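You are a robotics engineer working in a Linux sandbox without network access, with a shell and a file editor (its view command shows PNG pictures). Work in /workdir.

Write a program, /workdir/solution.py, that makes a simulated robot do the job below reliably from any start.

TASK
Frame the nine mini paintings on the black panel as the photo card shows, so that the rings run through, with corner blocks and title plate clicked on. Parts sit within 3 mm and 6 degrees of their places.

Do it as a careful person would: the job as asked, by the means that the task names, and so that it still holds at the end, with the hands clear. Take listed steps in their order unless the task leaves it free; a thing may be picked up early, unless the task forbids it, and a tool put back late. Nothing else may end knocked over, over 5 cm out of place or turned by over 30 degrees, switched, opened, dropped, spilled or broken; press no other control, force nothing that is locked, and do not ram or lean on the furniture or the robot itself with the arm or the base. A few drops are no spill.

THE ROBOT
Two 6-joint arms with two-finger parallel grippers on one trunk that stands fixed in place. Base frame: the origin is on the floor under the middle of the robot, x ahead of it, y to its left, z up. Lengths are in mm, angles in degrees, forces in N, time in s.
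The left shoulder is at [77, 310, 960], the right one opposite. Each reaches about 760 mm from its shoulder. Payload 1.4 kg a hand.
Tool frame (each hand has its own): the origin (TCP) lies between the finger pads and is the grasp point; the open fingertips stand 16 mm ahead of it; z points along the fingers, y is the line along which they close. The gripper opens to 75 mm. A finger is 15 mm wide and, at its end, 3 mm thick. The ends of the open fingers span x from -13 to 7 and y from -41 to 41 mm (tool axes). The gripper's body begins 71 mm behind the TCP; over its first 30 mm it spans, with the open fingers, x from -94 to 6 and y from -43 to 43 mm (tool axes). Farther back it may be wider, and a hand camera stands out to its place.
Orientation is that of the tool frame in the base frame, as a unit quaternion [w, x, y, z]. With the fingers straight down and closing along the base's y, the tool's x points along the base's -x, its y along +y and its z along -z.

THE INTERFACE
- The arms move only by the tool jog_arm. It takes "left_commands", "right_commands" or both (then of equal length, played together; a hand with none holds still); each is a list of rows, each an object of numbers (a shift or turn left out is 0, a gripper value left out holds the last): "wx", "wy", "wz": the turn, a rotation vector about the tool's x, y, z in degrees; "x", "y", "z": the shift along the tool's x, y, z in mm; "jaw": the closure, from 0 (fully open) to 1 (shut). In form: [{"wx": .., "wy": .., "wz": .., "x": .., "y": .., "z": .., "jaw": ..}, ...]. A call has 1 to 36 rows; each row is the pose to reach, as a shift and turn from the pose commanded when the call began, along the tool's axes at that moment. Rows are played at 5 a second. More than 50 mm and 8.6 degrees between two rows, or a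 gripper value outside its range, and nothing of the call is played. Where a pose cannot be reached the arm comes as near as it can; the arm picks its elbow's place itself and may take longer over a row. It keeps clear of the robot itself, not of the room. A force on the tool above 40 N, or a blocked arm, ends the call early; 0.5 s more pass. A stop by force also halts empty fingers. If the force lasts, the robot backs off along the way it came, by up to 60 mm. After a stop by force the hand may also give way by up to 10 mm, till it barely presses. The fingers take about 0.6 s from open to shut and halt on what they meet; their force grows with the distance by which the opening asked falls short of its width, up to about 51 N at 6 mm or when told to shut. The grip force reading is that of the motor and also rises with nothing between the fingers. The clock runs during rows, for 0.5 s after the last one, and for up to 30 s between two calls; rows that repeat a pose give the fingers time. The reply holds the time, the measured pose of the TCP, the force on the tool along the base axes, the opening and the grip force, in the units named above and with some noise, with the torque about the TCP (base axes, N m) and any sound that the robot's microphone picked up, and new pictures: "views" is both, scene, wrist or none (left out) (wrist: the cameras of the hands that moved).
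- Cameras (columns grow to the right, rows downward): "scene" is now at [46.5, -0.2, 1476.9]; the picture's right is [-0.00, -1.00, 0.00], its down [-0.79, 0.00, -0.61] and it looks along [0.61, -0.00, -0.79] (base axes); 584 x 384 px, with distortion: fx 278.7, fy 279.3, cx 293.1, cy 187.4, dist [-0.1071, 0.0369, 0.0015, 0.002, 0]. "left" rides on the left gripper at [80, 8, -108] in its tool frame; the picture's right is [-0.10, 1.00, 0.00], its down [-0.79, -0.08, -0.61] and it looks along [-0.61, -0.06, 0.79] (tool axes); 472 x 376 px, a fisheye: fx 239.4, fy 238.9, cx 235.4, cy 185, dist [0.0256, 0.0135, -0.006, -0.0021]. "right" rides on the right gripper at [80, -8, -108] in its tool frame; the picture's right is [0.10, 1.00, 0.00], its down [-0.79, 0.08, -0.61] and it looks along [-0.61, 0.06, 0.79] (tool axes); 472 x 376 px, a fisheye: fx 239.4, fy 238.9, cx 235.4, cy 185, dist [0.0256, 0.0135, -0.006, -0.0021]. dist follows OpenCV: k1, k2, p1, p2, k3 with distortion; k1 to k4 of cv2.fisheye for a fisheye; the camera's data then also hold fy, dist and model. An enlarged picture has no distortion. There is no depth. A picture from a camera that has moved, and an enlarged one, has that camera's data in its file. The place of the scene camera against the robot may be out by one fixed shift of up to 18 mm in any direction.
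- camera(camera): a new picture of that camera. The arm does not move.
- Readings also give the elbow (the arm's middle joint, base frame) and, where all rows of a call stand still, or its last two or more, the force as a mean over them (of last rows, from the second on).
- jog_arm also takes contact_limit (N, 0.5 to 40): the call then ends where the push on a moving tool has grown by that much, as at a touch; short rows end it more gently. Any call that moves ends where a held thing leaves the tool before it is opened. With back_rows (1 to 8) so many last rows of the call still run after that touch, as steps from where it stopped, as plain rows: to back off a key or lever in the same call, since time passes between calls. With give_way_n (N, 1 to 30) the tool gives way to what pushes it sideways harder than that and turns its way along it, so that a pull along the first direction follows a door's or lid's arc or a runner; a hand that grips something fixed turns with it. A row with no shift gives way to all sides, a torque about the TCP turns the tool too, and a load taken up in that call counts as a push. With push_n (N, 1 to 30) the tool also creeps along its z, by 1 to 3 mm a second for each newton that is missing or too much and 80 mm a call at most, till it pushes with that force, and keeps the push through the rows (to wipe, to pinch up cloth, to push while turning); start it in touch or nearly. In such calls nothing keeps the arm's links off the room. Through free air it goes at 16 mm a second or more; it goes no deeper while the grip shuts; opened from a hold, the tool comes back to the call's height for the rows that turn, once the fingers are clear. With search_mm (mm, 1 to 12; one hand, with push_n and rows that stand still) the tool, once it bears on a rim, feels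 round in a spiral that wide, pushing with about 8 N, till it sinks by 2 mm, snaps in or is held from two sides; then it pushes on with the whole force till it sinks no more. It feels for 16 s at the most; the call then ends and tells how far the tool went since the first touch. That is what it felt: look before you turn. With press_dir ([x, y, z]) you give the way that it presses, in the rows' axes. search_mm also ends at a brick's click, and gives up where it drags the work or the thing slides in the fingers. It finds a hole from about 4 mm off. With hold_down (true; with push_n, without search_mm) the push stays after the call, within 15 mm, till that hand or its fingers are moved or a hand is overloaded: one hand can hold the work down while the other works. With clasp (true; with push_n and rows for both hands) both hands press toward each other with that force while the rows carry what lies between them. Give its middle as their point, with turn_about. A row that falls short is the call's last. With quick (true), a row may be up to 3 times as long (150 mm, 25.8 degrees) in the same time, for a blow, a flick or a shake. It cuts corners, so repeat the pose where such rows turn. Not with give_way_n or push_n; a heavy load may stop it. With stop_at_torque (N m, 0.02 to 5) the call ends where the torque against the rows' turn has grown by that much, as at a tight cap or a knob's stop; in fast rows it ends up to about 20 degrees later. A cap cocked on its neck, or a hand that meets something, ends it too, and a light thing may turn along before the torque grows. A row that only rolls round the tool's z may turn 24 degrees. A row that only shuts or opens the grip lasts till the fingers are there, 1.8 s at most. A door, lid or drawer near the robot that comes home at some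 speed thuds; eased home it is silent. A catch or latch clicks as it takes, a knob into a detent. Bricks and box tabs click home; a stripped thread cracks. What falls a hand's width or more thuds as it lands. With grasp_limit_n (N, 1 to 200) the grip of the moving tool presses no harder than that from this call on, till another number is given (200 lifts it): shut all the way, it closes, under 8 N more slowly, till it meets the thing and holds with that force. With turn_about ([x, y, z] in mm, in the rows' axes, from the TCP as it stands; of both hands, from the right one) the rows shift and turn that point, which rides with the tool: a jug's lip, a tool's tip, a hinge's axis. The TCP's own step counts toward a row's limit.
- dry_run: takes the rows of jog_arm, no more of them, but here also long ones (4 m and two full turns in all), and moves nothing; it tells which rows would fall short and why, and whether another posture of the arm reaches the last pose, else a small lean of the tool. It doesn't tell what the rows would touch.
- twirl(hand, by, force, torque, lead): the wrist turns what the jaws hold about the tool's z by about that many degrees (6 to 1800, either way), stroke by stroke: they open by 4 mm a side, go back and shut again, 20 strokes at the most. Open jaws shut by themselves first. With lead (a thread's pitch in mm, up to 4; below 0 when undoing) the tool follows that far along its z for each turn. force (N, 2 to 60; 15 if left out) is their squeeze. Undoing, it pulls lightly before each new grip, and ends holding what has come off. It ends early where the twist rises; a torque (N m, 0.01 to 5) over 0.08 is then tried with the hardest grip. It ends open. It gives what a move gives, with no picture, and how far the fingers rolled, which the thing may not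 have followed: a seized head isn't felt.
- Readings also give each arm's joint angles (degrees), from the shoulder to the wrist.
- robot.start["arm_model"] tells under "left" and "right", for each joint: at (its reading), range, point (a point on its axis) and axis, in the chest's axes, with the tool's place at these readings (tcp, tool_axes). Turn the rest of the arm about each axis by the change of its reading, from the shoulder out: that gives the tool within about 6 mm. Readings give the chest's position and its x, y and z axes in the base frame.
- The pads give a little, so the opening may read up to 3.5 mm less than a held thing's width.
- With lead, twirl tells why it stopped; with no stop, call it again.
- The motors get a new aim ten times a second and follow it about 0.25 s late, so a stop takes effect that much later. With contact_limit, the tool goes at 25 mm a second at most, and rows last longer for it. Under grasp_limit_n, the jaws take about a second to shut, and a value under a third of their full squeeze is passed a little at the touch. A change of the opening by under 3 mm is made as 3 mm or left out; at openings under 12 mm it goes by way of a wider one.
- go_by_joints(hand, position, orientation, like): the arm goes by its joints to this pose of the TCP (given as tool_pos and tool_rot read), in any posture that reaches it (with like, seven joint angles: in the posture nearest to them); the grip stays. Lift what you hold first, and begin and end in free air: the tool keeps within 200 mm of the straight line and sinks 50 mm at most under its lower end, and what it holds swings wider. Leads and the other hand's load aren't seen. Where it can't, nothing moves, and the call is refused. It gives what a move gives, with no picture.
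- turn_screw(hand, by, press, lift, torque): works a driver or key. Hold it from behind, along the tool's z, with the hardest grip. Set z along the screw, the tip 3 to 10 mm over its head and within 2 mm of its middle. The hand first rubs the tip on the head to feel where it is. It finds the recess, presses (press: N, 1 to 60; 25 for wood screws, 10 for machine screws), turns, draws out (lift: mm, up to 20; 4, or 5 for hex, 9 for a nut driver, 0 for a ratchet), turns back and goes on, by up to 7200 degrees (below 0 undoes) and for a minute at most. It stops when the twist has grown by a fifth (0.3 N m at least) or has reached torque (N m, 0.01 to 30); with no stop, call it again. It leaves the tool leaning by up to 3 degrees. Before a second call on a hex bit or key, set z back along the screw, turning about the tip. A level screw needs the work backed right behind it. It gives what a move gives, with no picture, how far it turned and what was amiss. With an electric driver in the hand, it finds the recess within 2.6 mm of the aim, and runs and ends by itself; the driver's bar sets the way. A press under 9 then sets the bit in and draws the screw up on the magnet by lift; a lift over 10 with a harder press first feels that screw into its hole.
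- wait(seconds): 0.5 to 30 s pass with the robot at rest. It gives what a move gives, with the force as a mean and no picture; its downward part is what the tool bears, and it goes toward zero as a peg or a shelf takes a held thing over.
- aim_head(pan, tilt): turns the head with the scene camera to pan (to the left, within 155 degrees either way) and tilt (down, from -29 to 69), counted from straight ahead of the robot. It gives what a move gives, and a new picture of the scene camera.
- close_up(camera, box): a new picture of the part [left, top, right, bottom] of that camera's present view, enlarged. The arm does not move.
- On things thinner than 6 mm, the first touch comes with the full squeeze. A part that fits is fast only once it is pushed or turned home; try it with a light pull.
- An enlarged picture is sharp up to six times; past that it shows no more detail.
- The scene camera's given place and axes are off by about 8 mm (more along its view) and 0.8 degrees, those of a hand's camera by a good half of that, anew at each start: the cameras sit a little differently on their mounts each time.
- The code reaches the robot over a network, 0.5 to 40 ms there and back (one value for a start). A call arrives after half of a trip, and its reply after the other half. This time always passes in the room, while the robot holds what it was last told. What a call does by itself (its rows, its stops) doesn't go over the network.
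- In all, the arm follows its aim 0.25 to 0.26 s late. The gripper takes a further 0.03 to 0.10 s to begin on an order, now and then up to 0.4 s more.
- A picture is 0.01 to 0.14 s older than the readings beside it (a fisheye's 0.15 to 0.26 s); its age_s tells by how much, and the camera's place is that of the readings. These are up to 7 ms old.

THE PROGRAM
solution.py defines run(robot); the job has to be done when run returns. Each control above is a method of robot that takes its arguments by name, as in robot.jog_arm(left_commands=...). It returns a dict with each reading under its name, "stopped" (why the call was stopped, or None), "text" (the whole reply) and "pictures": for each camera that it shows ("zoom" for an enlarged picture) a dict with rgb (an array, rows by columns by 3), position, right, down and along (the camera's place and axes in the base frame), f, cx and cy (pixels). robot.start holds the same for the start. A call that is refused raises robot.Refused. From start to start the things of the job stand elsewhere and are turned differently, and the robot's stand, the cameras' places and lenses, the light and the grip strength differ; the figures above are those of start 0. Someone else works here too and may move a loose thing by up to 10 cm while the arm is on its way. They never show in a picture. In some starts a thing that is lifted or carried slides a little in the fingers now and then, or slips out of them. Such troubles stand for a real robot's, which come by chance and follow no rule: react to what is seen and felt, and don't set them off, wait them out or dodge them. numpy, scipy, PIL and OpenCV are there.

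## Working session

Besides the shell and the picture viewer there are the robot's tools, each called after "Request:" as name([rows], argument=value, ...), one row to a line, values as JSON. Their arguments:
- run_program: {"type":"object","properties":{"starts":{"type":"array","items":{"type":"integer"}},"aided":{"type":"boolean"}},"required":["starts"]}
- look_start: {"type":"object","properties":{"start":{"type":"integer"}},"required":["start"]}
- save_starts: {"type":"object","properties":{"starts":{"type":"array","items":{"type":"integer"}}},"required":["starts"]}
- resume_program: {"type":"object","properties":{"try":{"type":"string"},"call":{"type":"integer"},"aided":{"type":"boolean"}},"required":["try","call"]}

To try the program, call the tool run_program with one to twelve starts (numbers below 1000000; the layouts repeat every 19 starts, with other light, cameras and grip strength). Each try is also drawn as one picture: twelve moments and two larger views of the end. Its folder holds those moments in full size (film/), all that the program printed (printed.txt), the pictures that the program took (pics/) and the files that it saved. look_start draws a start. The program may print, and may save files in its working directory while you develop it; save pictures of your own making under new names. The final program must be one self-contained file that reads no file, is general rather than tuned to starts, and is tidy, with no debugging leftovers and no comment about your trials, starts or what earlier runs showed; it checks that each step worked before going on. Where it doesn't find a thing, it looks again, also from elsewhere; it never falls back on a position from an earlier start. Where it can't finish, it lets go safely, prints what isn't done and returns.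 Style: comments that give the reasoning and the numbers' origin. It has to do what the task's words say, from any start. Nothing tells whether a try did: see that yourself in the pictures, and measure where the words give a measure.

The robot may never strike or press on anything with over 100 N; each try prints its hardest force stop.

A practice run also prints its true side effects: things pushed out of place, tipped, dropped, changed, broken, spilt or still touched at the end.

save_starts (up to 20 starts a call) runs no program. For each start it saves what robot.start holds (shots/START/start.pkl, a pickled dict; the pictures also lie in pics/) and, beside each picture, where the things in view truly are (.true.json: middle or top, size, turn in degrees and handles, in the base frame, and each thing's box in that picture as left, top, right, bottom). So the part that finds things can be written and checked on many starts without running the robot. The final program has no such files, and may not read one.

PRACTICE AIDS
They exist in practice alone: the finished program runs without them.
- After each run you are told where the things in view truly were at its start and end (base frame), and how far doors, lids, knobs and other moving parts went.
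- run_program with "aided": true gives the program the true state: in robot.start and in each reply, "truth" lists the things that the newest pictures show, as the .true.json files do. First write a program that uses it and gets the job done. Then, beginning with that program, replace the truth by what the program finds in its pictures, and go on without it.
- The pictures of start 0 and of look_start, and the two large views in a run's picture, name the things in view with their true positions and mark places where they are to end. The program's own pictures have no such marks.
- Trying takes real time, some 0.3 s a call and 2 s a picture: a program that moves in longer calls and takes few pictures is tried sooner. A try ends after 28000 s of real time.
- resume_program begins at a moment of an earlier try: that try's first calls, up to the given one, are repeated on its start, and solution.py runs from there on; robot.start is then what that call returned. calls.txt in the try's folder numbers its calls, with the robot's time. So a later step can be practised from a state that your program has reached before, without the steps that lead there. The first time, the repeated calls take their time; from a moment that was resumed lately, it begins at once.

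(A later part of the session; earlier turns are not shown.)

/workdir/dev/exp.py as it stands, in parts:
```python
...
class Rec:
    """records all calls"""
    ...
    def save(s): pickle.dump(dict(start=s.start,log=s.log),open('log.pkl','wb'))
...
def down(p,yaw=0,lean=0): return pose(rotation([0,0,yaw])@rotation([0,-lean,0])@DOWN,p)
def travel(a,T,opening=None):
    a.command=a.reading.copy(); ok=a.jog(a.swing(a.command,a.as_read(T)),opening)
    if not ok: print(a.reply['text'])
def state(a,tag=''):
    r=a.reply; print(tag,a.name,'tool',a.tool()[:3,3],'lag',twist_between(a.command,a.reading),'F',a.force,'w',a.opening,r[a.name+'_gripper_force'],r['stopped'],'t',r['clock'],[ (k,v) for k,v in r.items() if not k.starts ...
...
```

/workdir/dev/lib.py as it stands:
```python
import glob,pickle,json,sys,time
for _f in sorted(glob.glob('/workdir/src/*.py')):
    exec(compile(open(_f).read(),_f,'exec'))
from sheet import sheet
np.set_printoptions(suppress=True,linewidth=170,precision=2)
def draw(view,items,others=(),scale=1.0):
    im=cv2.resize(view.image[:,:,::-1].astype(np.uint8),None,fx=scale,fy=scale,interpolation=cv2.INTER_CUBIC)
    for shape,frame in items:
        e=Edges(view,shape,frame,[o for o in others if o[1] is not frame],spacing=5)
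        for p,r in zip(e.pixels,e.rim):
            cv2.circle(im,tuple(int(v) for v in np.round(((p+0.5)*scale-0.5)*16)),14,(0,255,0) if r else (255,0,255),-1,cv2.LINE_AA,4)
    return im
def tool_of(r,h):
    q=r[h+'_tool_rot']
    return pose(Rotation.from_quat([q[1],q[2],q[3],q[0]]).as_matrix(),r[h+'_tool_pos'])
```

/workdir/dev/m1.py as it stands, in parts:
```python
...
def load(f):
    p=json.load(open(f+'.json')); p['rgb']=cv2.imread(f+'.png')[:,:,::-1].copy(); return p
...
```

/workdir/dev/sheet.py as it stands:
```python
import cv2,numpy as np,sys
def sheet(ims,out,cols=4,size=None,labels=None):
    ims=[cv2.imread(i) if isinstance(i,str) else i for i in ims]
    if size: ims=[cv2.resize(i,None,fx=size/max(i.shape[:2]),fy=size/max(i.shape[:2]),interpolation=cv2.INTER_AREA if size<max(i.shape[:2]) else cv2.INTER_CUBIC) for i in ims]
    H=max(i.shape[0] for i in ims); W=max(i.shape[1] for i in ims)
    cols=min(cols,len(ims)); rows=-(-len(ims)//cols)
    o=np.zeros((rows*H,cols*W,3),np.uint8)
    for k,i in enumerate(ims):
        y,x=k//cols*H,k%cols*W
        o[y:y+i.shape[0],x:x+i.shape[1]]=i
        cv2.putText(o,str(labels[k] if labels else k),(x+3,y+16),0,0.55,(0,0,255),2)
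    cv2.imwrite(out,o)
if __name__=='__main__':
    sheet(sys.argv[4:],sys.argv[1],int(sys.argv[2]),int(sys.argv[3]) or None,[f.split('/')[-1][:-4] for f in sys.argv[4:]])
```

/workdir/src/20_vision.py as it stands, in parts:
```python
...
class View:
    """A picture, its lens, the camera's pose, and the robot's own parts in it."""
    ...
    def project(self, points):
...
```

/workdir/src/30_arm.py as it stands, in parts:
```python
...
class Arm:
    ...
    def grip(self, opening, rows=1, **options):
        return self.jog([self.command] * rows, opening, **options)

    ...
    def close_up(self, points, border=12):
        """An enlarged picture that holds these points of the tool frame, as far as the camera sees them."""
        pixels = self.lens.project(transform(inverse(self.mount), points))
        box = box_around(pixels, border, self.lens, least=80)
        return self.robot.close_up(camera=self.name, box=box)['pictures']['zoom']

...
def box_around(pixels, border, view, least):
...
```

```bash
cd /workdir; head -22 runs/006_start0/printed.txt | cut -c1-200; cd dev; python3 - <<'EOF'
from lib import *
L=pickle.load(open('/workdir/runs/006_start0/log.pkl','rb'))['log']
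ims=[e['reply']['pictures']['zoom']['rgb'][:,:,::-1].copy() for e in L if e['tag']=='under' and e['name']=='close_up']
ims+=[cv2.imread(f'/workdir/runs/006_start0/ov_0{i}.png') for i in (2,3,5,6)]
sheet(ims,'/workdir/view/a.png',3)
EOF
```

```text
 left tool [359.   59.2 871.2] lag [-1.   -0.8   1.2  -0.23  0.    0.  ] F [ 1.   0.1 -0.1] w 75.1 0.0 None t 2.9 []
mount left 75 [-4.36  1.03  2.36 -0.26  0.55  0.07] 0.67
mount left 24 [-4.11  0.52  3.97 -0.3  -0.14 -0.17] 0.6
fix 0.81 698 [-4.62 10.42 -5.59  2.43  2.65 -2.42] [0.17 0.27 0.34 0.1  0.1  0.07]
 right tool [ 359.1 -119.8  871.5] lag [-0.9   0.2   1.5   0.23  0.    0.23] F [-2.3 -0.5  0.7] w 75.1 0.0 None t 13.1 []
mount right 75 [-8.65 -0.69  1.72  0.16  0.46 -0.13] 0.62
mount right 24 [-8.35 -0.38  2.5   0.14 -0.1   0.04] 0.58
fix 0.78 888 [-2.96  0.86  0.89  1.49 -0.79  2.34] [0.14 0.28 0.25 0.11 0.09 0.06]
find [0.83, 0.6, 0.47] 190 [-6.45  0.85 -3.41 -1.03 -1.06 -0.35] [0.09 0.12 0.19 0.31 0.44 0.15]
find [0.83, 0.54, 0.54] 200 [-0.81 -0.   -0.53  1.67  0.91 -0.58] [0.07 0.11 0.16 0.27 0.35 0.14]
down left tool [355.39  80.04 756.09] lag [-1.33 -0.61  1.05 -0.16 -0.05 -0.07] F [-0.6 -0.8  2.3] w 74.9 0.1 None t 27.1 []
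grip left tool [355.28  80.14 755.98] lag [-1.43 -0.51  0.95 -0.25  0.01 -0.07] F [0.4 0.  1.8] w 49.7 23.0 None t 28.9 []
up left tool [355.76  81.41 822.63] lag [-0.92  0.76 -2.51  0.29  0.2  -0.06] F [-1.1  0.3 -1.7] w 49.7 23.2 None t 30.2 []
find [0.89, 0.8, 0.64] 168 [ 0.11 -1.04  2.67  0.13  0.58  0.11] [0.14 0.12 0.15 0.27 0.46 0.28]
show left tool [327.17  49.39 989.24] lag [ 2.18 -0.62 -0.71  0.05 -0.33  0.27] F [-0.5  0.2  1. ] w 49.7 23.4 None t 33.6 []
put left tool [386.87 281.35 763.33] lag [0. 0. 0. 0. 0. 0.] F [0.1 0.1 0.9] w 49.7 23.3 stopped in row 4 (left hand): the force on the tool changed by as much as was asked; the commanded pose now lie
find [0.85, 0.91, 0.81] 116 [ 3.09 -1.11 -6.3  -0.86 -1.26 -0.01] [0.27 0.15 1.81 0.91 1.11 0.12]
find [0.85, 0.85, 0.81] 99 [1.14 0.08 0.71 0.04 0.74 0.22] [0.22 0.97 1.19 2.23 1.08 0.12]
down right tool [ 461.96 -335.74  769.52] lag [ 0.82 -0.11  0.43 -0.03  0.08 -0.26] F [ 1.   0.2 -0.4] w 50.0 0.1 None t 61.6 []
grip right tool [ 461.96 -335.33  769.12] lag [ 0.82  0.29  0.03 -0.15  0.09 -0.15] F [-0.6 -0.5  0.6] w 19.8 23.7 None t 63.5 []
up right tool [ 461.79 -335.71  835.73] lag [ 0.63 -0.09 -3.35 -0.14  0.21 -0.15] F [-0.4  0.5 -1.3] w 19.8 24.4 None t 64.8 []
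find [0.93, 0.94, 0.92] 51 [-3.06 -0.13  2.77 -1.97  1.59  0.18] [0.16 0.43 6.6  3.47 1.11 0.22]
```

View /workdir/view/a.png

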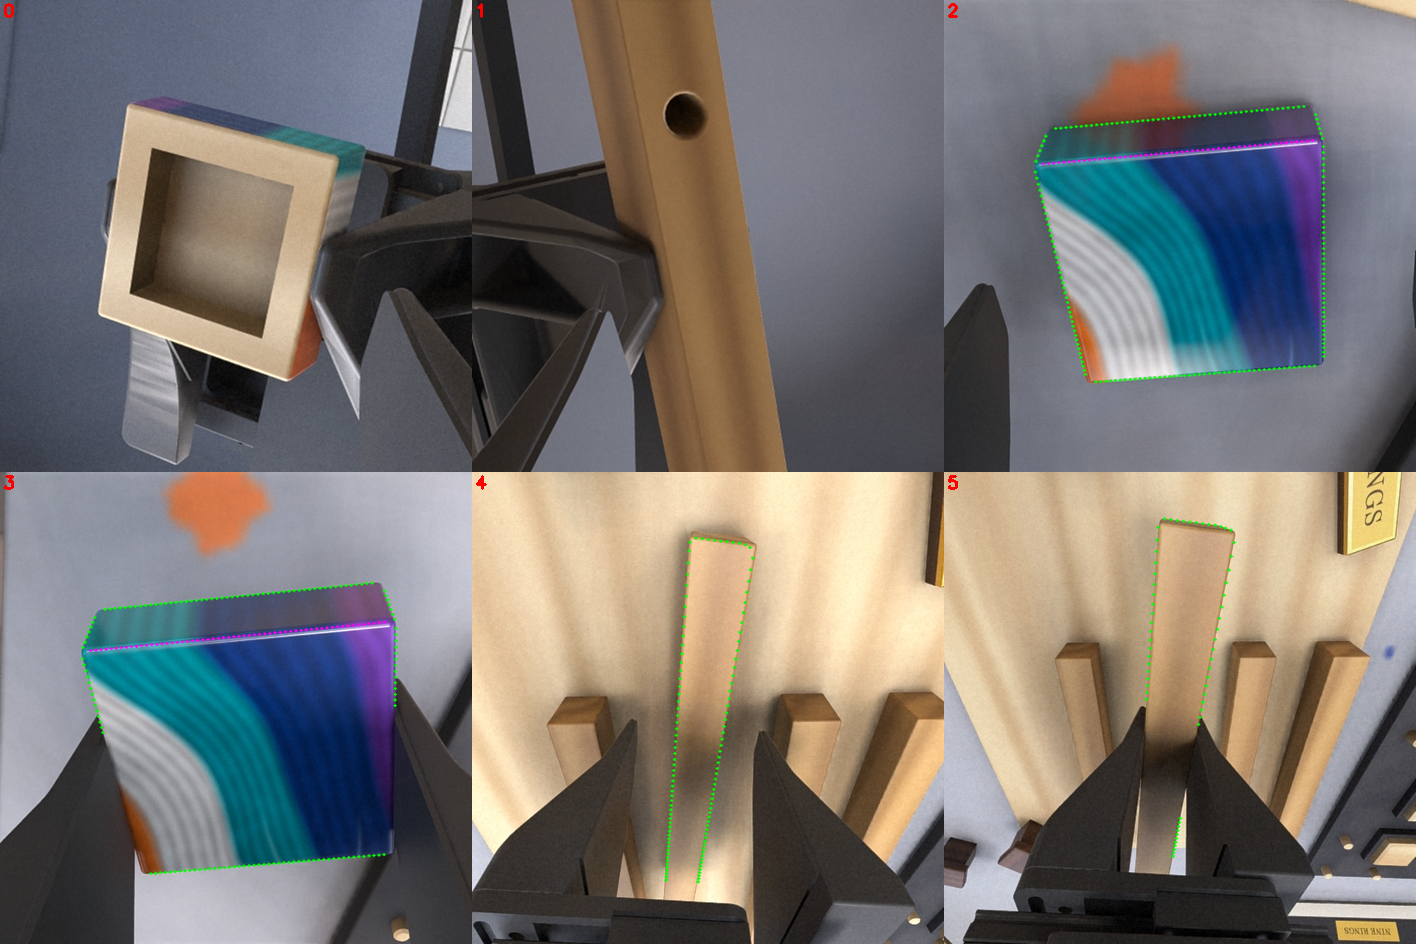

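```bash
cd /workdir
cat > solution.py <<'EOF'
import sys; sys.path.insert(0,'/workdir/dev')
from exp import *
def run(robot):
    R=Rec(robot)
    try:
        l,r=Arm(R,'left'),Arm(R,'right')
        for a,s in((l,1),(r,-1)):
            travel(a,down([370,s*330,900],0,0))
            R.tag='cal'
            for w in (75,24):
                a.grip(w,2)
                a.close_up(np.array([[0,-42,20],[0,42,20],[0,-42,-30],[0,42,-30]]))
            R.tag=None
            travel(a,down([130,s*560,960],s*75,0),75); state(a)
        R.tag='head'; p=R.aim_head(pan=0,tilt=54)['pictures']['scene']
        v=View(p,np.eye(4)); R.tag='tile'
        for b in (-0.33,0.09):
            for u in (-1.02,-0.36,0.30):
                px=v.project(np.array([[x,y,1] for x in(u,u+0.36,u+.72) for y in(b,b+0.23,b+.46)]))
                z=R.close_up(camera='scene',box=box_around(px,0,v,20))['pictures']['zoom']; print(z['f'],z['cx'],z['cy'])
        R.tag='card'
        px=v.project(np.array([[x,y,1] for x in(-.4,.4) for y in(-.7,-.1)]))
        R.close_up(camera='scene',box=box_around(px,0,v,20))
    finally:
        R.save()
EOF
```

```text
(no output)
```

Request:
run_program(starts=[19,20,21,22,23,24,25,26,27,28])

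```text
start 19: the program ran to its end; ended at 15 s after 20 calls; force stops 0; side effects: none; picture: runs/007_start19/film.png
truly, at the start (base frame, mm): backing panel middle [564.0, -52.0, 754.0], turned -93.0 degrees; mini painting middle [498.0, 155.0, 757.0], turned 92.0 degrees; mini painting middle [605.0, 151.0, 757.0], turned 171.0 degrees; mini painting middle [364.0, 80.0, 748.0], turned 19.0 degrees; mini painting middle [399.0, 412.0, 753.0], turned 79.0 degrees; mini painting middle [628.0, 452.0, 748.0], turned -38.0 degrees; mini painting middle [329.0, 413.0, 753.0], turned 95.0 degrees; mini painting middle [345.0, 180.0, 757.0], turned -164.0 degrees; mini painting middle [513.0, 349.0, 757.0], turned 178.0 degrees; mini painting middle [533.0, 270.0, 757.0], turned 5.0 degrees; frame rail middle [547.0, -236.0, 762.0], turned 1.0 degrees; frame rail middle [547.0, -286.0, 762.0], turned 1.0 degrees; frame rail middle [487.0, -338.0, 762.0], turned 174.0 degrees; frame rail middle [548.0, -386.0, 762.0], turned 1.0 degrees; corner block middle [671.0, -551.0, 757.0], turned 65.0 degrees; corner block middle [341.0, -368.0, 755.0], turned 91.0 degrees
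truly, at the end (base frame, mm): backing panel middle [564.0, -52.0, 754.0], turned -93.0 degrees; mini painting middle [498.0, 155.0, 757.0], turned 92.0 degrees; mini painting middle [605.0, 151.0, 757.0], turned 171.0 degrees; mini painting middle [364.0, 80.0, 748.0], turned 19.0 degrees; mini painting middle [399.0, 412.0, 753.0], turned 79.0 degrees; mini painting middle [628.0, 452.0, 748.0], turned -38.0 degrees; mini painting middle [329.0, 413.0, 753.0], turned 95.0 degrees; mini painting middle [345.0, 180.0, 757.0], turned -164.0 degrees; mini painting middle [513.0, 349.0, 757.0], turned 178.0 degrees; mini painting middle [533.0, 270.0, 757.0], turned 5.0 degrees; frame rail middle [547.0, -236.0, 762.0], turned 1.0 degrees; frame rail middle [547.0, -286.0, 762.0], turned 1.0 degrees; frame rail middle [487.0, -338.0, 762.0], turned 174.0 degrees; frame rail middle [548.0, -386.0, 762.0], turned 1.0 degrees; corner block middle [671.0, -551.0, 757.0], turned 65.0 degrees; corner block middle [341.0, -368.0, 755.0], turned 91.0 degrees
 left tool [129.4 561.6 960.4] lag [-0.6   1.6   0.4   0.45  0.35 -0.27] F [ 0.  -1.4  0. ] w 74.9 0.2 None t 6.9 []
 right tool [ 129.  -559.6  958.9] lag [-1.    0.4  -1.1  -0.41  0.03 -0.05] F [ 0.2  0.8 -0.6] w 74.6 0.0 None t 14.0 []
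780.9 812.4 278.8
803.5 294.7 275.7
788.5 -223.4 278.9
787.4 815.1 -65.0
792.5 294.9 -60.7
795.1 -225.9 -65.3

start 20: the program ran to its end; ended at 14 s after 20 calls; force stops 0; side effects: none; picture: runs/007_start20/film.png
truly, at the start (base frame, mm): backing panel middle [550.0, 114.0, 754.0], turned -93.0 degrees; mini painting middle [481.0, 305.0, 757.0], turned 174.0 degrees; mini painting middle [640.0, 319.0, 757.0], turned -26.0 degrees; mini painting middle [504.0, 481.0, 757.0], turned -95.0 degrees; mini painting middle [573.0, 618.0, 748.0], turned -72.0 degrees; mini painting middle [418.0, 514.0, 757.0], turned 25.0 degrees; mini painting middle [668.0, 463.0, 754.0], turned -62.0 degrees; mini painting middle [342.0, 379.0, 755.0], turned -43.0 degrees; mini painting middle [342.0, 171.0, 748.0], turned -114.0 degrees; mini painting middle [491.0, 398.0, 757.0], turned 9.0 degrees; frame rail middle [545.0, -48.0, 750.0], turned 4.0 degrees; frame rail middle [514.0, -124.0, 762.0], turned -1.0 degrees; frame rail middle [439.0, -186.0, 762.0], turned -178.0 degrees; frame rail middle [509.0, -240.0, 762.0], turned 2.0 degrees; corner block middle [350.0, -413.0, 757.0], turned -97.0 degrees; corner block middle [673.0, -280.0, 757.0], turned -172.0 degrees
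truly, at the end (base frame, mm): backing panel middle [550.0, 114.0, 754.0], turned -93.0 degrees; mini painting middle [481.0, 305.0, 757.0], turned 174.0 degrees; mini painting middle [640.0, 319.0, 757.0], turned -26.0 degrees; mini painting middle [504.0, 481.0, 757.0], turned -95.0 degrees; mini painting middle [573.0, 618.0, 748.0], turned -72.0 degrees; mini painting middle [418.0, 514.0, 757.0], turned 25.0 degrees; mini painting middle [668.0, 463.0, 754.0], turned -62.0 degrees; mini painting middle [342.0, 379.0, 755.0], turned -43.0 degrees; mini painting middle [342.0, 171.0, 748.0], turned -114.0 degrees; mini painting middle [491.0, 398.0, 757.0], turned 9.0 degrees; frame rail middle [545.0, -48.0, 750.0], turned 4.0 degrees; frame rail middle [514.0, -124.0, 762.0], turned -1.0 degrees; frame rail middle [439.0, -186.0, 762.0], turned -178.0 degrees; frame rail middle [509.0, -240.0, 762.0], turned 2.0 degrees; corner block middle [350.0, -413.0, 757.0], turned -97.0 degrees; corner block middle [673.0, -280.0, 757.0], turned -172.0 degrees
 left tool [131.4 560.7 958.5] lag [ 1.4   0.7  -1.5   0.11  0.23 -0.21] F [0.4 2.  0.9] w 74.9 0.0 None t 6.8 []
 right tool [ 129.1 -560.8  960.5] lag [-0.9  -0.8   0.5  -0.34  0.12  0.27] F [-0.1  2.1 -0.3] w 75.1 0.0 None t 13.2 []
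783.1 798.1 278.2
801.6 294.4 276.0
790.3 -214.1 278.1
785.8 800.8 -63.9
791.0 294.7 -61.7
794.4 -214.3 -64.6

start 21: the program ran to its end; ended at 15 s after 20 calls; force stops 0; side effects: none; picture: runs/007_start21/film.png
truly, at the start (base frame, mm): backing panel middle [522.0, 78.0, 754.0], turned -90.0 degrees; mini painting middle [559.0, 379.0, 757.0], turned 102.0 degrees; mini painting middle [555.0, 299.0, 757.0], turned -18.0 degrees; mini painting middle [706.0, 329.0, 748.0], turned 68.0 degrees; mini painting middle [683.0, 487.0, 748.0], turned 139.0 degrees; mini painting middle [318.0, 541.0, 754.0], turned -93.0 degrees; mini painting middle [317.0, 319.0, 757.0], turned 22.0 degrees; mini painting middle [328.0, 214.0, 748.0], turned -82.0 degrees; mini painting middle [555.0, 598.0, 748.0], turned -106.0 degrees; mini painting middle [388.0, 406.0, 757.0], turned 23.0 degrees; frame rail middle [635.0, -119.0, 760.0], turned 172.0 degrees; frame rail middle [316.0, -118.0, 762.0], turned -72.0 degrees; frame rail middle [486.0, -207.0, 762.0], turned -1.0 degrees; frame rail middle [485.0, -257.0, 762.0], turned -1.0 degrees; corner block middle [398.0, -333.0, 766.0], turned -23.0 degrees; corner block middle [595.0, -444.0, 757.0], turned 18.0 degrees
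truly, at the end (base frame, mm): backing panel middle [522.0, 78.0, 754.0], turned -90.0 degrees; mini painting middle [559.0, 379.0, 757.0], turned 102.0 degrees; mini painting middle [555.0, 299.0, 757.0], turned -18.0 degrees; mini painting middle [706.0, 329.0, 748.0], turned 68.0 degrees; mini painting middle [683.0, 487.0, 748.0], turned 139.0 degrees; mini painting middle [318.0, 541.0, 754.0], turned -93.0 degrees; mini painting middle [317.0, 319.0, 757.0], turned 22.0 degrees; mini painting middle [328.0, 214.0, 748.0], turned -82.0 degrees; mini painting middle [555.0, 598.0, 748.0], turned -106.0 degrees; mini painting middle [388.0, 406.0, 757.0], turned 23.0 degrees; frame rail middle [635.0, -119.0, 760.0], turned 172.0 degrees; frame rail middle [316.0, -118.0, 762.0], turned -72.0 degrees; frame rail middle [486.0, -207.0, 762.0], turned -1.0 degrees; frame rail middle [485.0, -257.0, 762.0], turned -1.0 degrees; corner block middle [398.0, -333.0, 766.0], turned -23.0 degrees; corner block middle [595.0, -444.0, 757.0], turned 18.0 degrees
 left tool [128.3 559.9 960.1] lag [-1.7  -0.1   0.1   0.41  0.03  0.14] F [-0.1 -1.2 -1.2] w 74.7 0.1 None t 7.4 []
 right tool [ 129.4 -560.3  961. ] lag [-0.6  -0.3   1.    0.07  0.09 -0.21] F [ 0.1  2.2 -2.2] w 75.0 0.0 None t 14.1 []
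791.6 773.4 279.1
801.0 294.2 275.0
799.6 -197.4 279.1
792.5 774.3 -66.7
789.9 294.6 -60.7
800.4 -198.2 -67.2

start 22: the program ran to its end; ended at 15 s after 20 calls; force stops 0; side effects: none; picture: runs/007_start22/film.png
truly, at the start (base frame, mm): backing panel middle [506.0, -80.0, 754.0], turned -90.0 degrees; mini painting middle [504.0, 136.0, 757.0], turned 15.0 degrees; mini painting middle [344.0, 395.0, 753.0], turned -161.0 degrees; mini painting middle [496.0, 338.0, 757.0], turned -76.0 degrees; mini painting middle [592.0, 111.0, 757.0], turned -37.0 degrees; mini painting middle [359.0, 293.0, 757.0], turned 9.0 degrees; mini painting middle [623.0, 339.0, 754.0], turned 138.0 degrees; mini painting middle [304.0, -64.0, 748.0], turned 140.0 degrees; mini painting middle [380.0, 168.0, 757.0], turned -94.0 degrees; mini painting middle [456.0, 226.0, 757.0], turned 86.0 degrees; frame rail middle [474.0, -256.0, 762.0], turned -2.0 degrees; frame rail middle [532.0, -456.0, 762.0], turned 7.0 degrees; frame rail middle [470.0, -355.0, 762.0], turned -2.0 degrees; frame rail middle [468.0, -405.0, 762.0], turned -2.0 degrees; corner block middle [326.0, -543.0, 757.0], turned -70.0 degrees; corner block middle [508.0, -553.0, 757.0], turned -11.0 degrees
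truly, at the end (base frame, mm): backing panel middle [506.0, -80.0, 754.0], turned -90.0 degrees; mini painting middle [504.0, 136.0, 757.0], turned 15.0 degrees; mini painting middle [344.0, 395.0, 753.0], turned -161.0 degrees; mini painting middle [496.0, 338.0, 757.0], turned -76.0 degrees; mini painting middle [592.0, 111.0, 757.0], turned -37.0 degrees; mini painting middle [359.0, 293.0, 757.0], turned 9.0 degrees; mini painting middle [623.0, 339.0, 754.0], turned 138.0 degrees; mini painting middle [304.0, -64.0, 748.0], turned 140.0 degrees; mini painting middle [380.0, 168.0, 757.0], turned -94.0 degrees; mini painting middle [456.0, 226.0, 757.0], turned 86.0 degrees; frame rail middle [474.0, -256.0, 762.0], turned -2.0 degrees; frame rail middle [532.0, -456.0, 762.0], turned 7.0 degrees; frame rail middle [470.0, -355.0, 762.0], turned -2.0 degrees; frame rail middle [468.0, -405.0, 762.0], turned -2.0 degrees; corner block middle [326.0, -543.0, 757.0], turned -70.0 degrees; corner block middle [508.0, -553.0, 757.0], turned -11.0 degrees
 left tool [131.2 559.7 960.6] lag [ 1.2  -0.3   0.6   0.25  0.05 -0.27] F [-0.4 -1.5 -1.5] w 75.1 0.0 None t 6.8 []
 right tool [ 129.6 -559.1  960.4] lag [-0.4   0.9   0.4  -0.34  0.12  0.11] F [ 0.1  0.7 -0.7] w 75.1 0.0 None t 14.0 []
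789.1 818.2 279.1
800.2 294.5 274.7
797.1 -229.9 279.2
782.3 812.2 -64.0
789.4 294.8 -61.3
790.1 -223.7 -64.4

start 23: the program ran to its end; ended at 15 s after 20 calls; force stops 0; side effects: none; picture: runs/007_start23/film.png
truly, at the start (base frame, mm): backing panel middle [568.0, -60.0, 754.0], turned -90.0 degrees; mini painting middle [370.0, -18.0, 748.0], turned -153.0 degrees; mini painting middle [521.0, 111.0, 755.0], turned 12.0 degrees; mini painting middle [416.0, 229.0, 757.0], turned -163.0 degrees; mini painting middle [620.0, 396.0, 754.0], turned 12.0 degrees; mini painting middle [576.0, 241.0, 757.0], turned 107.0 degrees; mini painting middle [391.0, 407.0, 753.0], turned 31.0 degrees; mini painting middle [500.0, 474.0, 748.0], turned 32.0 degrees; mini painting middle [355.0, 116.0, 755.0], turned 141.0 degrees; mini painting middle [503.0, 217.0, 757.0], turned -95.0 degrees; frame rail middle [428.0, -207.0, 750.0], turned -180.0 degrees; frame rail middle [603.0, -304.0, 762.0], turned -175.0 degrees; frame rail middle [520.0, -353.0, 762.0], turned 1.0 degrees; frame rail middle [521.0, -403.0, 762.0], turned 1.0 degrees; corner block middle [494.0, -599.0, 757.0], turned -38.0 degrees; corner block middle [390.0, -281.0, 766.0], turned -28.0 degrees
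truly, at the end (base frame, mm): backing panel middle [568.0, -60.0, 754.0], turned -90.0 degrees; mini painting middle [370.0, -18.0, 748.0], turned -153.0 degrees; mini painting middle [521.0, 111.0, 755.0], turned 12.0 degrees; mini painting middle [416.0, 229.0, 757.0], turned -163.0 degrees; mini painting middle [620.0, 396.0, 754.0], turned 12.0 degrees; mini painting middle [576.0, 241.0, 757.0], turned 107.0 degrees; mini painting middle [391.0, 407.0, 753.0], turned 31.0 degrees; mini painting middle [500.0, 474.0, 748.0], turned 32.0 degrees; mini painting middle [355.0, 116.0, 755.0], turned 141.0 degrees; mini painting middle [503.0, 217.0, 757.0], turned -95.0 degrees; frame rail middle [428.0, -207.0, 750.0], turned -180.0 degrees; frame rail middle [603.0, -304.0, 762.0], turned -175.0 degrees; frame rail middle [520.0, -353.0, 762.0], turned 1.0 degrees; frame rail middle [521.0, -403.0, 762.0], turned 1.0 degrees; corner block middle [494.0, -599.0, 757.0], turned -38.0 degrees; corner block middle [390.0, -281.0, 766.0], turned -28.0 degrees
 left tool [128.9 560.3 957.2] lag [-1.1   0.3  -2.8  -0.34 -0.12 -0.11] F [-0.5 -2.  -0.8] w 74.7 0.0 None t 6.7 []
 right tool [ 131.9 -562.2  961.7] lag [ 1.9  -2.2   1.7  -0.29  0.37  0.21] F [-1.2  1.9 -1. ] w 74.7 0.0 None t 13.8 []
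781.3 812.5 279.4
800.8 294.6 275.8
789.6 -224.1 279.4
781.8 811.2 -63.2
790.0 295.0 -61.3
789.6 -222.3 -63.5

start 24: the program ran to its end; ended at 16 s after 20 calls; force stops 0; side effects: none; picture: runs/007_start24/film.png
truly, at the start (base frame, mm): backing panel middle [516.0, 15.0, 754.0], turned -89.0 degrees; mini painting middle [351.0, 238.0, 757.0], turned -89.0 degrees; mini painting middle [362.0, 381.0, 757.0], turned 122.0 degrees; mini painting middle [297.0, 129.0, 748.0], turned -55.0 degrees; mini painting middle [594.0, 501.0, 748.0], turned 25.0 degrees; mini painting middle [378.0, 508.0, 748.0], turned -102.0 degrees; mini painting middle [568.0, 302.0, 757.0], turned 12.0 degrees; mini painting middle [275.0, 330.0, 753.0], turned 178.0 degrees; mini painting middle [315.0, -59.0, 748.0], turned -120.0 degrees; mini painting middle [443.0, 300.0, 757.0], turned 92.0 degrees; frame rail middle [346.0, -166.0, 762.0], turned 7.0 degrees; frame rail middle [480.0, -228.0, 762.0], turned 2.0 degrees; frame rail middle [481.0, -278.0, 762.0], turned 2.0 degrees; frame rail middle [483.0, -328.0, 762.0], turned 2.0 degrees; corner block middle [398.0, -395.0, 766.0], turned 74.0 degrees; corner block middle [672.0, -470.0, 757.0], turned -143.0 degrees
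truly, at the end (base frame, mm): backing panel middle [516.0, 15.0, 754.0], turned -89.0 degrees; mini painting middle [351.0, 238.0, 757.0], turned -89.0 degrees; mini painting middle [362.0, 381.0, 757.0], turned 122.0 degrees; mini painting middle [297.0, 129.0, 748.0], turned -55.0 degrees; mini painting middle [594.0, 501.0, 748.0], turned 25.0 degrees; mini painting middle [378.0, 508.0, 748.0], turned -102.0 degrees; mini painting middle [568.0, 302.0, 757.0], turned 12.0 degrees; mini painting middle [275.0, 330.0, 753.0], turned 178.0 degrees; mini painting middle [315.0, -59.0, 748.0], turned -120.0 degrees; mini painting middle [443.0, 300.0, 757.0], turned 92.0 degrees; frame rail middle [346.0, -166.0, 762.0], turned 7.0 degrees; frame rail middle [480.0, -228.0, 762.0], turned 2.0 degrees; frame rail middle [481.0, -278.0, 762.0], turned 2.0 degrees; frame rail middle [483.0, -328.0, 762.0], turned 2.0 degrees; corner block middle [398.0, -395.0, 766.0], turned 74.0 degrees; corner block middle [672.0, -470.0, 757.0], turned -143.0 degrees
 left tool [130.3 560.6 958.8] lag [ 0.3   0.6  -1.2  -0.25 -0.05 -0.21] F [-0.4 -0.5 -0.6] w 74.9 0.1 None t 7.5 []
 right tool [ 130.6 -558.8  959.9] lag [ 0.6   1.2  -0.1   0.05  0.25  0.37] F [0.  1.8 0.8] w 74.9 0.1 None t 14.3 []
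780.1 812.0 278.5
801.9 294.7 275.2
788.4 -225.0 278.5
787.3 815.1 -64.2
791.0 295.0 -61.0
795.1 -226.0 -64.6

start 25: the program ran to its end; ended at 16 s after 20 calls; force stops 0; side effects: none; picture: runs/007_start25/film.png
truly, at the start (base frame, mm): backing panel middle [518.0, -110.0, 754.0], turned -90.0 degrees; mini painting middle [505.0, 85.0, 757.0], turned -100.0 degrees; mini painting middle [586.0, 378.0, 748.0], turned -3.0 degrees; mini painting middle [594.0, 123.0, 753.0], turned -133.0 degrees; mini painting middle [606.0, 285.0, 754.0], turned 141.0 degrees; mini painting middle [422.0, 354.0, 755.0], turned 150.0 degrees; mini painting middle [397.0, 124.0, 757.0], turned 122.0 degrees; mini painting middle [314.0, -5.0, 748.0], turned 33.0 degrees; mini painting middle [280.0, 374.0, 753.0], turned 171.0 degrees; mini painting middle [395.0, 234.0, 757.0], turned 145.0 degrees; frame rail middle [294.0, -192.0, 758.0], turned 87.0 degrees; frame rail middle [463.0, -352.0, 762.0], turned -2.0 degrees; frame rail middle [461.0, -402.0, 762.0], turned -2.0 degrees; frame rail middle [459.0, -452.0, 762.0], turned -2.0 degrees; corner block middle [277.0, -405.0, 766.0], turned 73.0 degrees; corner block middle [492.0, -649.0, 757.0], turned 10.0 degrees
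truly, at the end (base frame, mm): backing panel middle [518.0, -110.0, 754.0], turned -90.0 degrees; mini painting middle [505.0, 85.0, 757.0], turned -100.0 degrees; mini painting middle [586.0, 378.0, 748.0], turned -3.0 degrees; mini painting middle [594.0, 123.0, 753.0], turned -133.0 degrees; mini painting middle [606.0, 285.0, 754.0], turned 141.0 degrees; mini painting middle [422.0, 354.0, 755.0], turned 150.0 degrees; mini painting middle [397.0, 124.0, 757.0], turned 122.0 degrees; mini painting middle [314.0, -5.0, 748.0], turned 33.0 degrees; mini painting middle [280.0, 374.0, 753.0], turned 171.0 degrees; mini painting middle [395.0, 234.0, 757.0], turned 145.0 degrees; frame rail middle [294.0, -192.0, 758.0], turned 87.0 degrees; frame rail middle [463.0, -352.0, 762.0], turned -2.0 degrees; frame rail middle [461.0, -402.0, 762.0], turned -2.0 degrees; frame rail middle [459.0, -452.0, 762.0], turned -2.0 degrees; corner block middle [277.0, -405.0, 766.0], turned 73.0 degrees; corner block middle [492.0, -649.0, 757.0], turned 10.0 degrees
 left tool [128.5 559.8 958. ] lag [-1.5  -0.2  -2.    0.07 -0.09  0.05] F [-0.5 -1.  -0.8] w 74.6 0.1 None t 7.3 []
 right tool [ 129.8 -562.5  960.7] lag [-0.2  -2.5   0.7  -0.34  0.12 -0.21] F [-0.1 -1.6  0.2] w 74.9 0.1 None t 14.5 []
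779.3 812.0 277.9
803.5 294.8 276.5
787.4 -223.4 277.9
785.8 814.6 -65.6
792.7 295.1 -61.7
793.5 -225.5 -65.9

start 26: the program ran to its end; ended at 15 s after 20 calls; force stops 0; side effects: none; picture: runs/007_start26/film.png
truly, at the start (base frame, mm): backing panel middle [562.0, 73.0, 754.0], turned -91.0 degrees; mini painting middle [633.0, 499.0, 754.0], turned -37.0 degrees; mini painting middle [608.0, 380.0, 757.0], turned 12.0 degrees; mini painting middle [544.0, 559.0, 748.0], turned 160.0 degrees; mini painting middle [364.0, 366.0, 757.0], turned -171.0 degrees; mini painting middle [358.0, 172.0, 748.0], turned -13.0 degrees; mini painting middle [376.0, 443.0, 757.0], turned 4.0 degrees; mini painting middle [458.0, 434.0, 757.0], turned 66.0 degrees; mini painting middle [463.0, 264.0, 757.0], turned 0.0 degrees; mini painting middle [493.0, 350.0, 757.0], turned 92.0 degrees; frame rail middle [480.0, -489.0, 753.0], turned 178.0 degrees; frame rail middle [533.0, -210.0, 762.0], turned 0.0 degrees; frame rail middle [441.0, -255.0, 762.0], turned 7.0 degrees; frame rail middle [533.0, -310.0, 762.0], turned 0.0 degrees; corner block middle [351.0, 14.0, 757.0], turned -98.0 degrees; corner block middle [386.0, -161.0, 766.0], turned -20.0 degrees
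truly, at the end (base frame, mm): backing panel middle [562.0, 73.0, 754.0], turned -91.0 degrees; mini painting middle [633.0, 499.0, 754.0], turned -37.0 degrees; mini painting middle [608.0, 380.0, 757.0], turned 12.0 degrees; mini painting middle [544.0, 559.0, 748.0], turned 160.0 degrees; mini painting middle [364.0, 366.0, 757.0], turned -171.0 degrees; mini painting middle [358.0, 172.0, 748.0], turned -13.0 degrees; mini painting middle [376.0, 443.0, 757.0], turned 4.0 degrees; mini painting middle [458.0, 434.0, 757.0], turned 66.0 degrees; mini painting middle [463.0, 264.0, 757.0], turned 0.0 degrees; mini painting middle [493.0, 350.0, 757.0], turned 92.0 degrees; frame rail middle [480.0, -489.0, 753.0], turned 178.0 degrees; frame rail middle [533.0, -210.0, 762.0], turned 0.0 degrees; frame rail middle [441.0, -255.0, 762.0], turned 7.0 degrees; frame rail middle [533.0, -310.0, 762.0], turned 0.0 degrees; corner block middle [351.0, 14.0, 757.0], turned -98.0 degrees; corner block middle [386.0, -161.0, 766.0], turned -20.0 degrees
 left tool [127.4 561.2 956.6] lag [-2.6   1.2  -3.4   0.55 -0.15 -0.11] F [-0.4 -1.1 -0.2] w 74.8 0.1 None t 7.0 []
 right tool [ 127.2 -559.9  959.8] lag [-2.8   0.1  -0.2  -0.18  0.14  0.21] F [-0.6  1.5 -1. ] w 75.0 0.0 None t 14.1 []
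782.6 814.4 277.5
805.3 294.5 275.8
790.2 -225.8 277.4
788.2 816.6 -66.0
790.3 293.5 -60.5
795.8 -227.8 -66.4

start 27: the program ran to its end; ended at 15 s after 20 calls; force stops 0; side effects: none; picture: runs/007_start27/film.png
truly, at the start (base frame, mm): backing panel middle [564.0, 85.0, 754.0], turned -180.0 degrees; mini painting middle [594.0, 495.0, 757.0], turned -64.0 degrees; mini painting middle [355.0, 201.0, 748.0], turned 72.0 degrees; mini painting middle [564.0, 409.0, 757.0], turned 8.0 degrees; mini painting middle [661.0, 280.0, 753.0], turned 2.0 degrees; mini painting middle [602.0, 602.0, 748.0], turned -110.0 degrees; mini painting middle [421.0, 330.0, 757.0], turned 73.0 degrees; mini painting middle [369.0, 593.0, 748.0], turned -102.0 degrees; mini painting middle [403.0, 400.0, 757.0], turned 178.0 degrees; mini painting middle [496.0, 342.0, 757.0], turned -89.0 degrees; frame rail middle [520.0, -106.0, 762.0], turned -2.0 degrees; frame rail middle [575.0, -154.0, 762.0], turned 178.0 degrees; frame rail middle [517.0, -206.0, 762.0], turned -2.0 degrees; frame rail middle [515.0, -256.0, 762.0], turned -2.0 degrees; corner block middle [352.0, -412.0, 757.0], turned -55.0 degrees; corner block middle [591.0, -428.0, 757.0], turned 178.0 degrees
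truly, at the end (base frame, mm): backing panel middle [564.0, 85.0, 754.0], turned -180.0 degrees; mini painting middle [594.0, 495.0, 757.0], turned -64.0 degrees; mini painting middle [355.0, 201.0, 748.0], turned 72.0 degrees; mini painting middle [564.0, 409.0, 757.0], turned 8.0 degrees; mini painting middle [661.0, 280.0, 753.0], turned 2.0 degrees; mini painting middle [602.0, 602.0, 748.0], turned -110.0 degrees; mini painting middle [421.0, 330.0, 757.0], turned 73.0 degrees; mini painting middle [369.0, 593.0, 748.0], turned -102.0 degrees; mini painting middle [403.0, 400.0, 757.0], turned 178.0 degrees; mini painting middle [496.0, 342.0, 757.0], turned -89.0 degrees; frame rail middle [520.0, -106.0, 762.0], turned -2.0 degrees; frame rail middle [575.0, -154.0, 762.0], turned 178.0 degrees; frame rail middle [517.0, -206.0, 762.0], turned -2.0 degrees; frame rail middle [515.0, -256.0, 762.0], turned -2.0 degrees; corner block middle [352.0, -412.0, 757.0], turned -55.0 degrees; corner block middle [591.0, -428.0, 757.0], turned 178.0 degrees
 left tool [129.3 559.1 958.5] lag [-0.7  -0.9  -1.5   0.45  0.35  0.05] F [-0.4 -1.  -0.8] w 74.4 0.0 None t 7.1 []
 right tool [ 128.2 -563.6  954.7] lag [-1.8  -3.6  -5.3   0.    0.   -0.05] F [-0.1  1.7 -0.5] w 74.9 0.1 None t 13.9 []
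782.1 812.4 278.4
803.5 294.7 276.7
789.9 -225.0 278.5
782.7 811.0 -63.7
792.5 295.0 -62.5
789.9 -221.7 -64.0

start 28: the program ran to its end; ended at 16 s after 20 calls; force stops 0; side effects: none; picture: runs/007_start28/film.png
truly, at the start (base frame, mm): backing panel middle [563.0, -168.0, 754.0], turned -87.0 degrees; mini painting middle [684.0, 359.0, 748.0], turned -54.0 degrees; mini painting middle [332.0, 70.0, 754.0], turned -5.0 degrees; mini painting middle [573.0, 132.0, 757.0], turned -152.0 degrees; mini painting middle [384.0, 336.0, 748.0], turned -47.0 degrees; mini painting middle [517.0, 8.0, 754.0], turned 175.0 degrees; mini painting middle [354.0, 216.0, 757.0], turned 114.0 degrees; mini painting middle [350.0, -174.0, 748.0], turned -120.0 degrees; mini painting middle [490.0, 273.0, 757.0], turned -67.0 degrees; mini painting middle [485.0, 175.0, 757.0], turned -130.0 degrees; frame rail middle [330.0, -516.0, 762.0], turned -92.0 degrees; frame rail middle [726.0, -566.0, 753.0], turned -84.0 degrees; frame rail middle [523.0, -450.0, 762.0], turned -3.0 degrees; frame rail middle [520.0, -500.0, 762.0], turned -3.0 degrees; corner block middle [543.0, -356.0, 766.0], turned -109.0 degrees; corner block middle [373.0, -364.0, 766.0], turned -87.0 degrees
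truly, at the end (base frame, mm): backing panel middle [563.0, -168.0, 754.0], turned -87.0 degrees; mini painting middle [684.0, 359.0, 748.0], turned -54.0 degrees; mini painting middle [332.0, 70.0, 754.0], turned -5.0 degrees; mini painting middle [573.0, 132.0, 757.0], turned -152.0 degrees; mini painting middle [384.0, 336.0, 748.0], turned -47.0 degrees; mini painting middle [517.0, 8.0, 754.0], turned 175.0 degrees; mini painting middle [354.0, 216.0, 757.0], turned 114.0 degrees; mini painting middle [350.0, -174.0, 748.0], turned -120.0 degrees; mini painting middle [490.0, 273.0, 757.0], turned -67.0 degrees; mini painting middle [485.0, 175.0, 757.0], turned -130.0 degrees; frame rail middle [330.0, -516.0, 762.0], turned -92.0 degrees; frame rail middle [726.0, -566.0, 753.0], turned -84.0 degrees; frame rail middle [523.0, -450.0, 762.0], turned -3.0 degrees; frame rail middle [520.0, -500.0, 762.0], turned -3.0 degrees; corner block middle [543.0, -356.0, 766.0], turned -109.0 degrees; corner block middle [373.0, -364.0, 766.0], turned -87.0 degrees
 left tool [131.9 559.  960.2] lag [ 1.9  -1.    0.2  -0.07  0.09 -0.27] F [-1.2 -0.5 -1. ] w 74.7 0.1 None t 7.4 []
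 right tool [ 129.1 -562.7  960.7] lag [-0.9  -2.7   0.7   0.    0.   -0.05] F [-0.3  2.2  0.1] w 74.7 0.0 None t 14.8 []
782.1 814.2 278.0
802.2 294.9 276.4
789.6 -224.9 278.1
789.0 816.9 -66.5
791.2 295.2 -61.4
797.3 -228.0 -66.9
```

```bash
ls /workdir/runs
```

```text
002_start1
003_start0
004_start0
005_start0
006_start0
007_start19
007_start20
007_start21
007_start22
007_start23
007_start24
007_start25
007_start26
007_start27
007_start28
```

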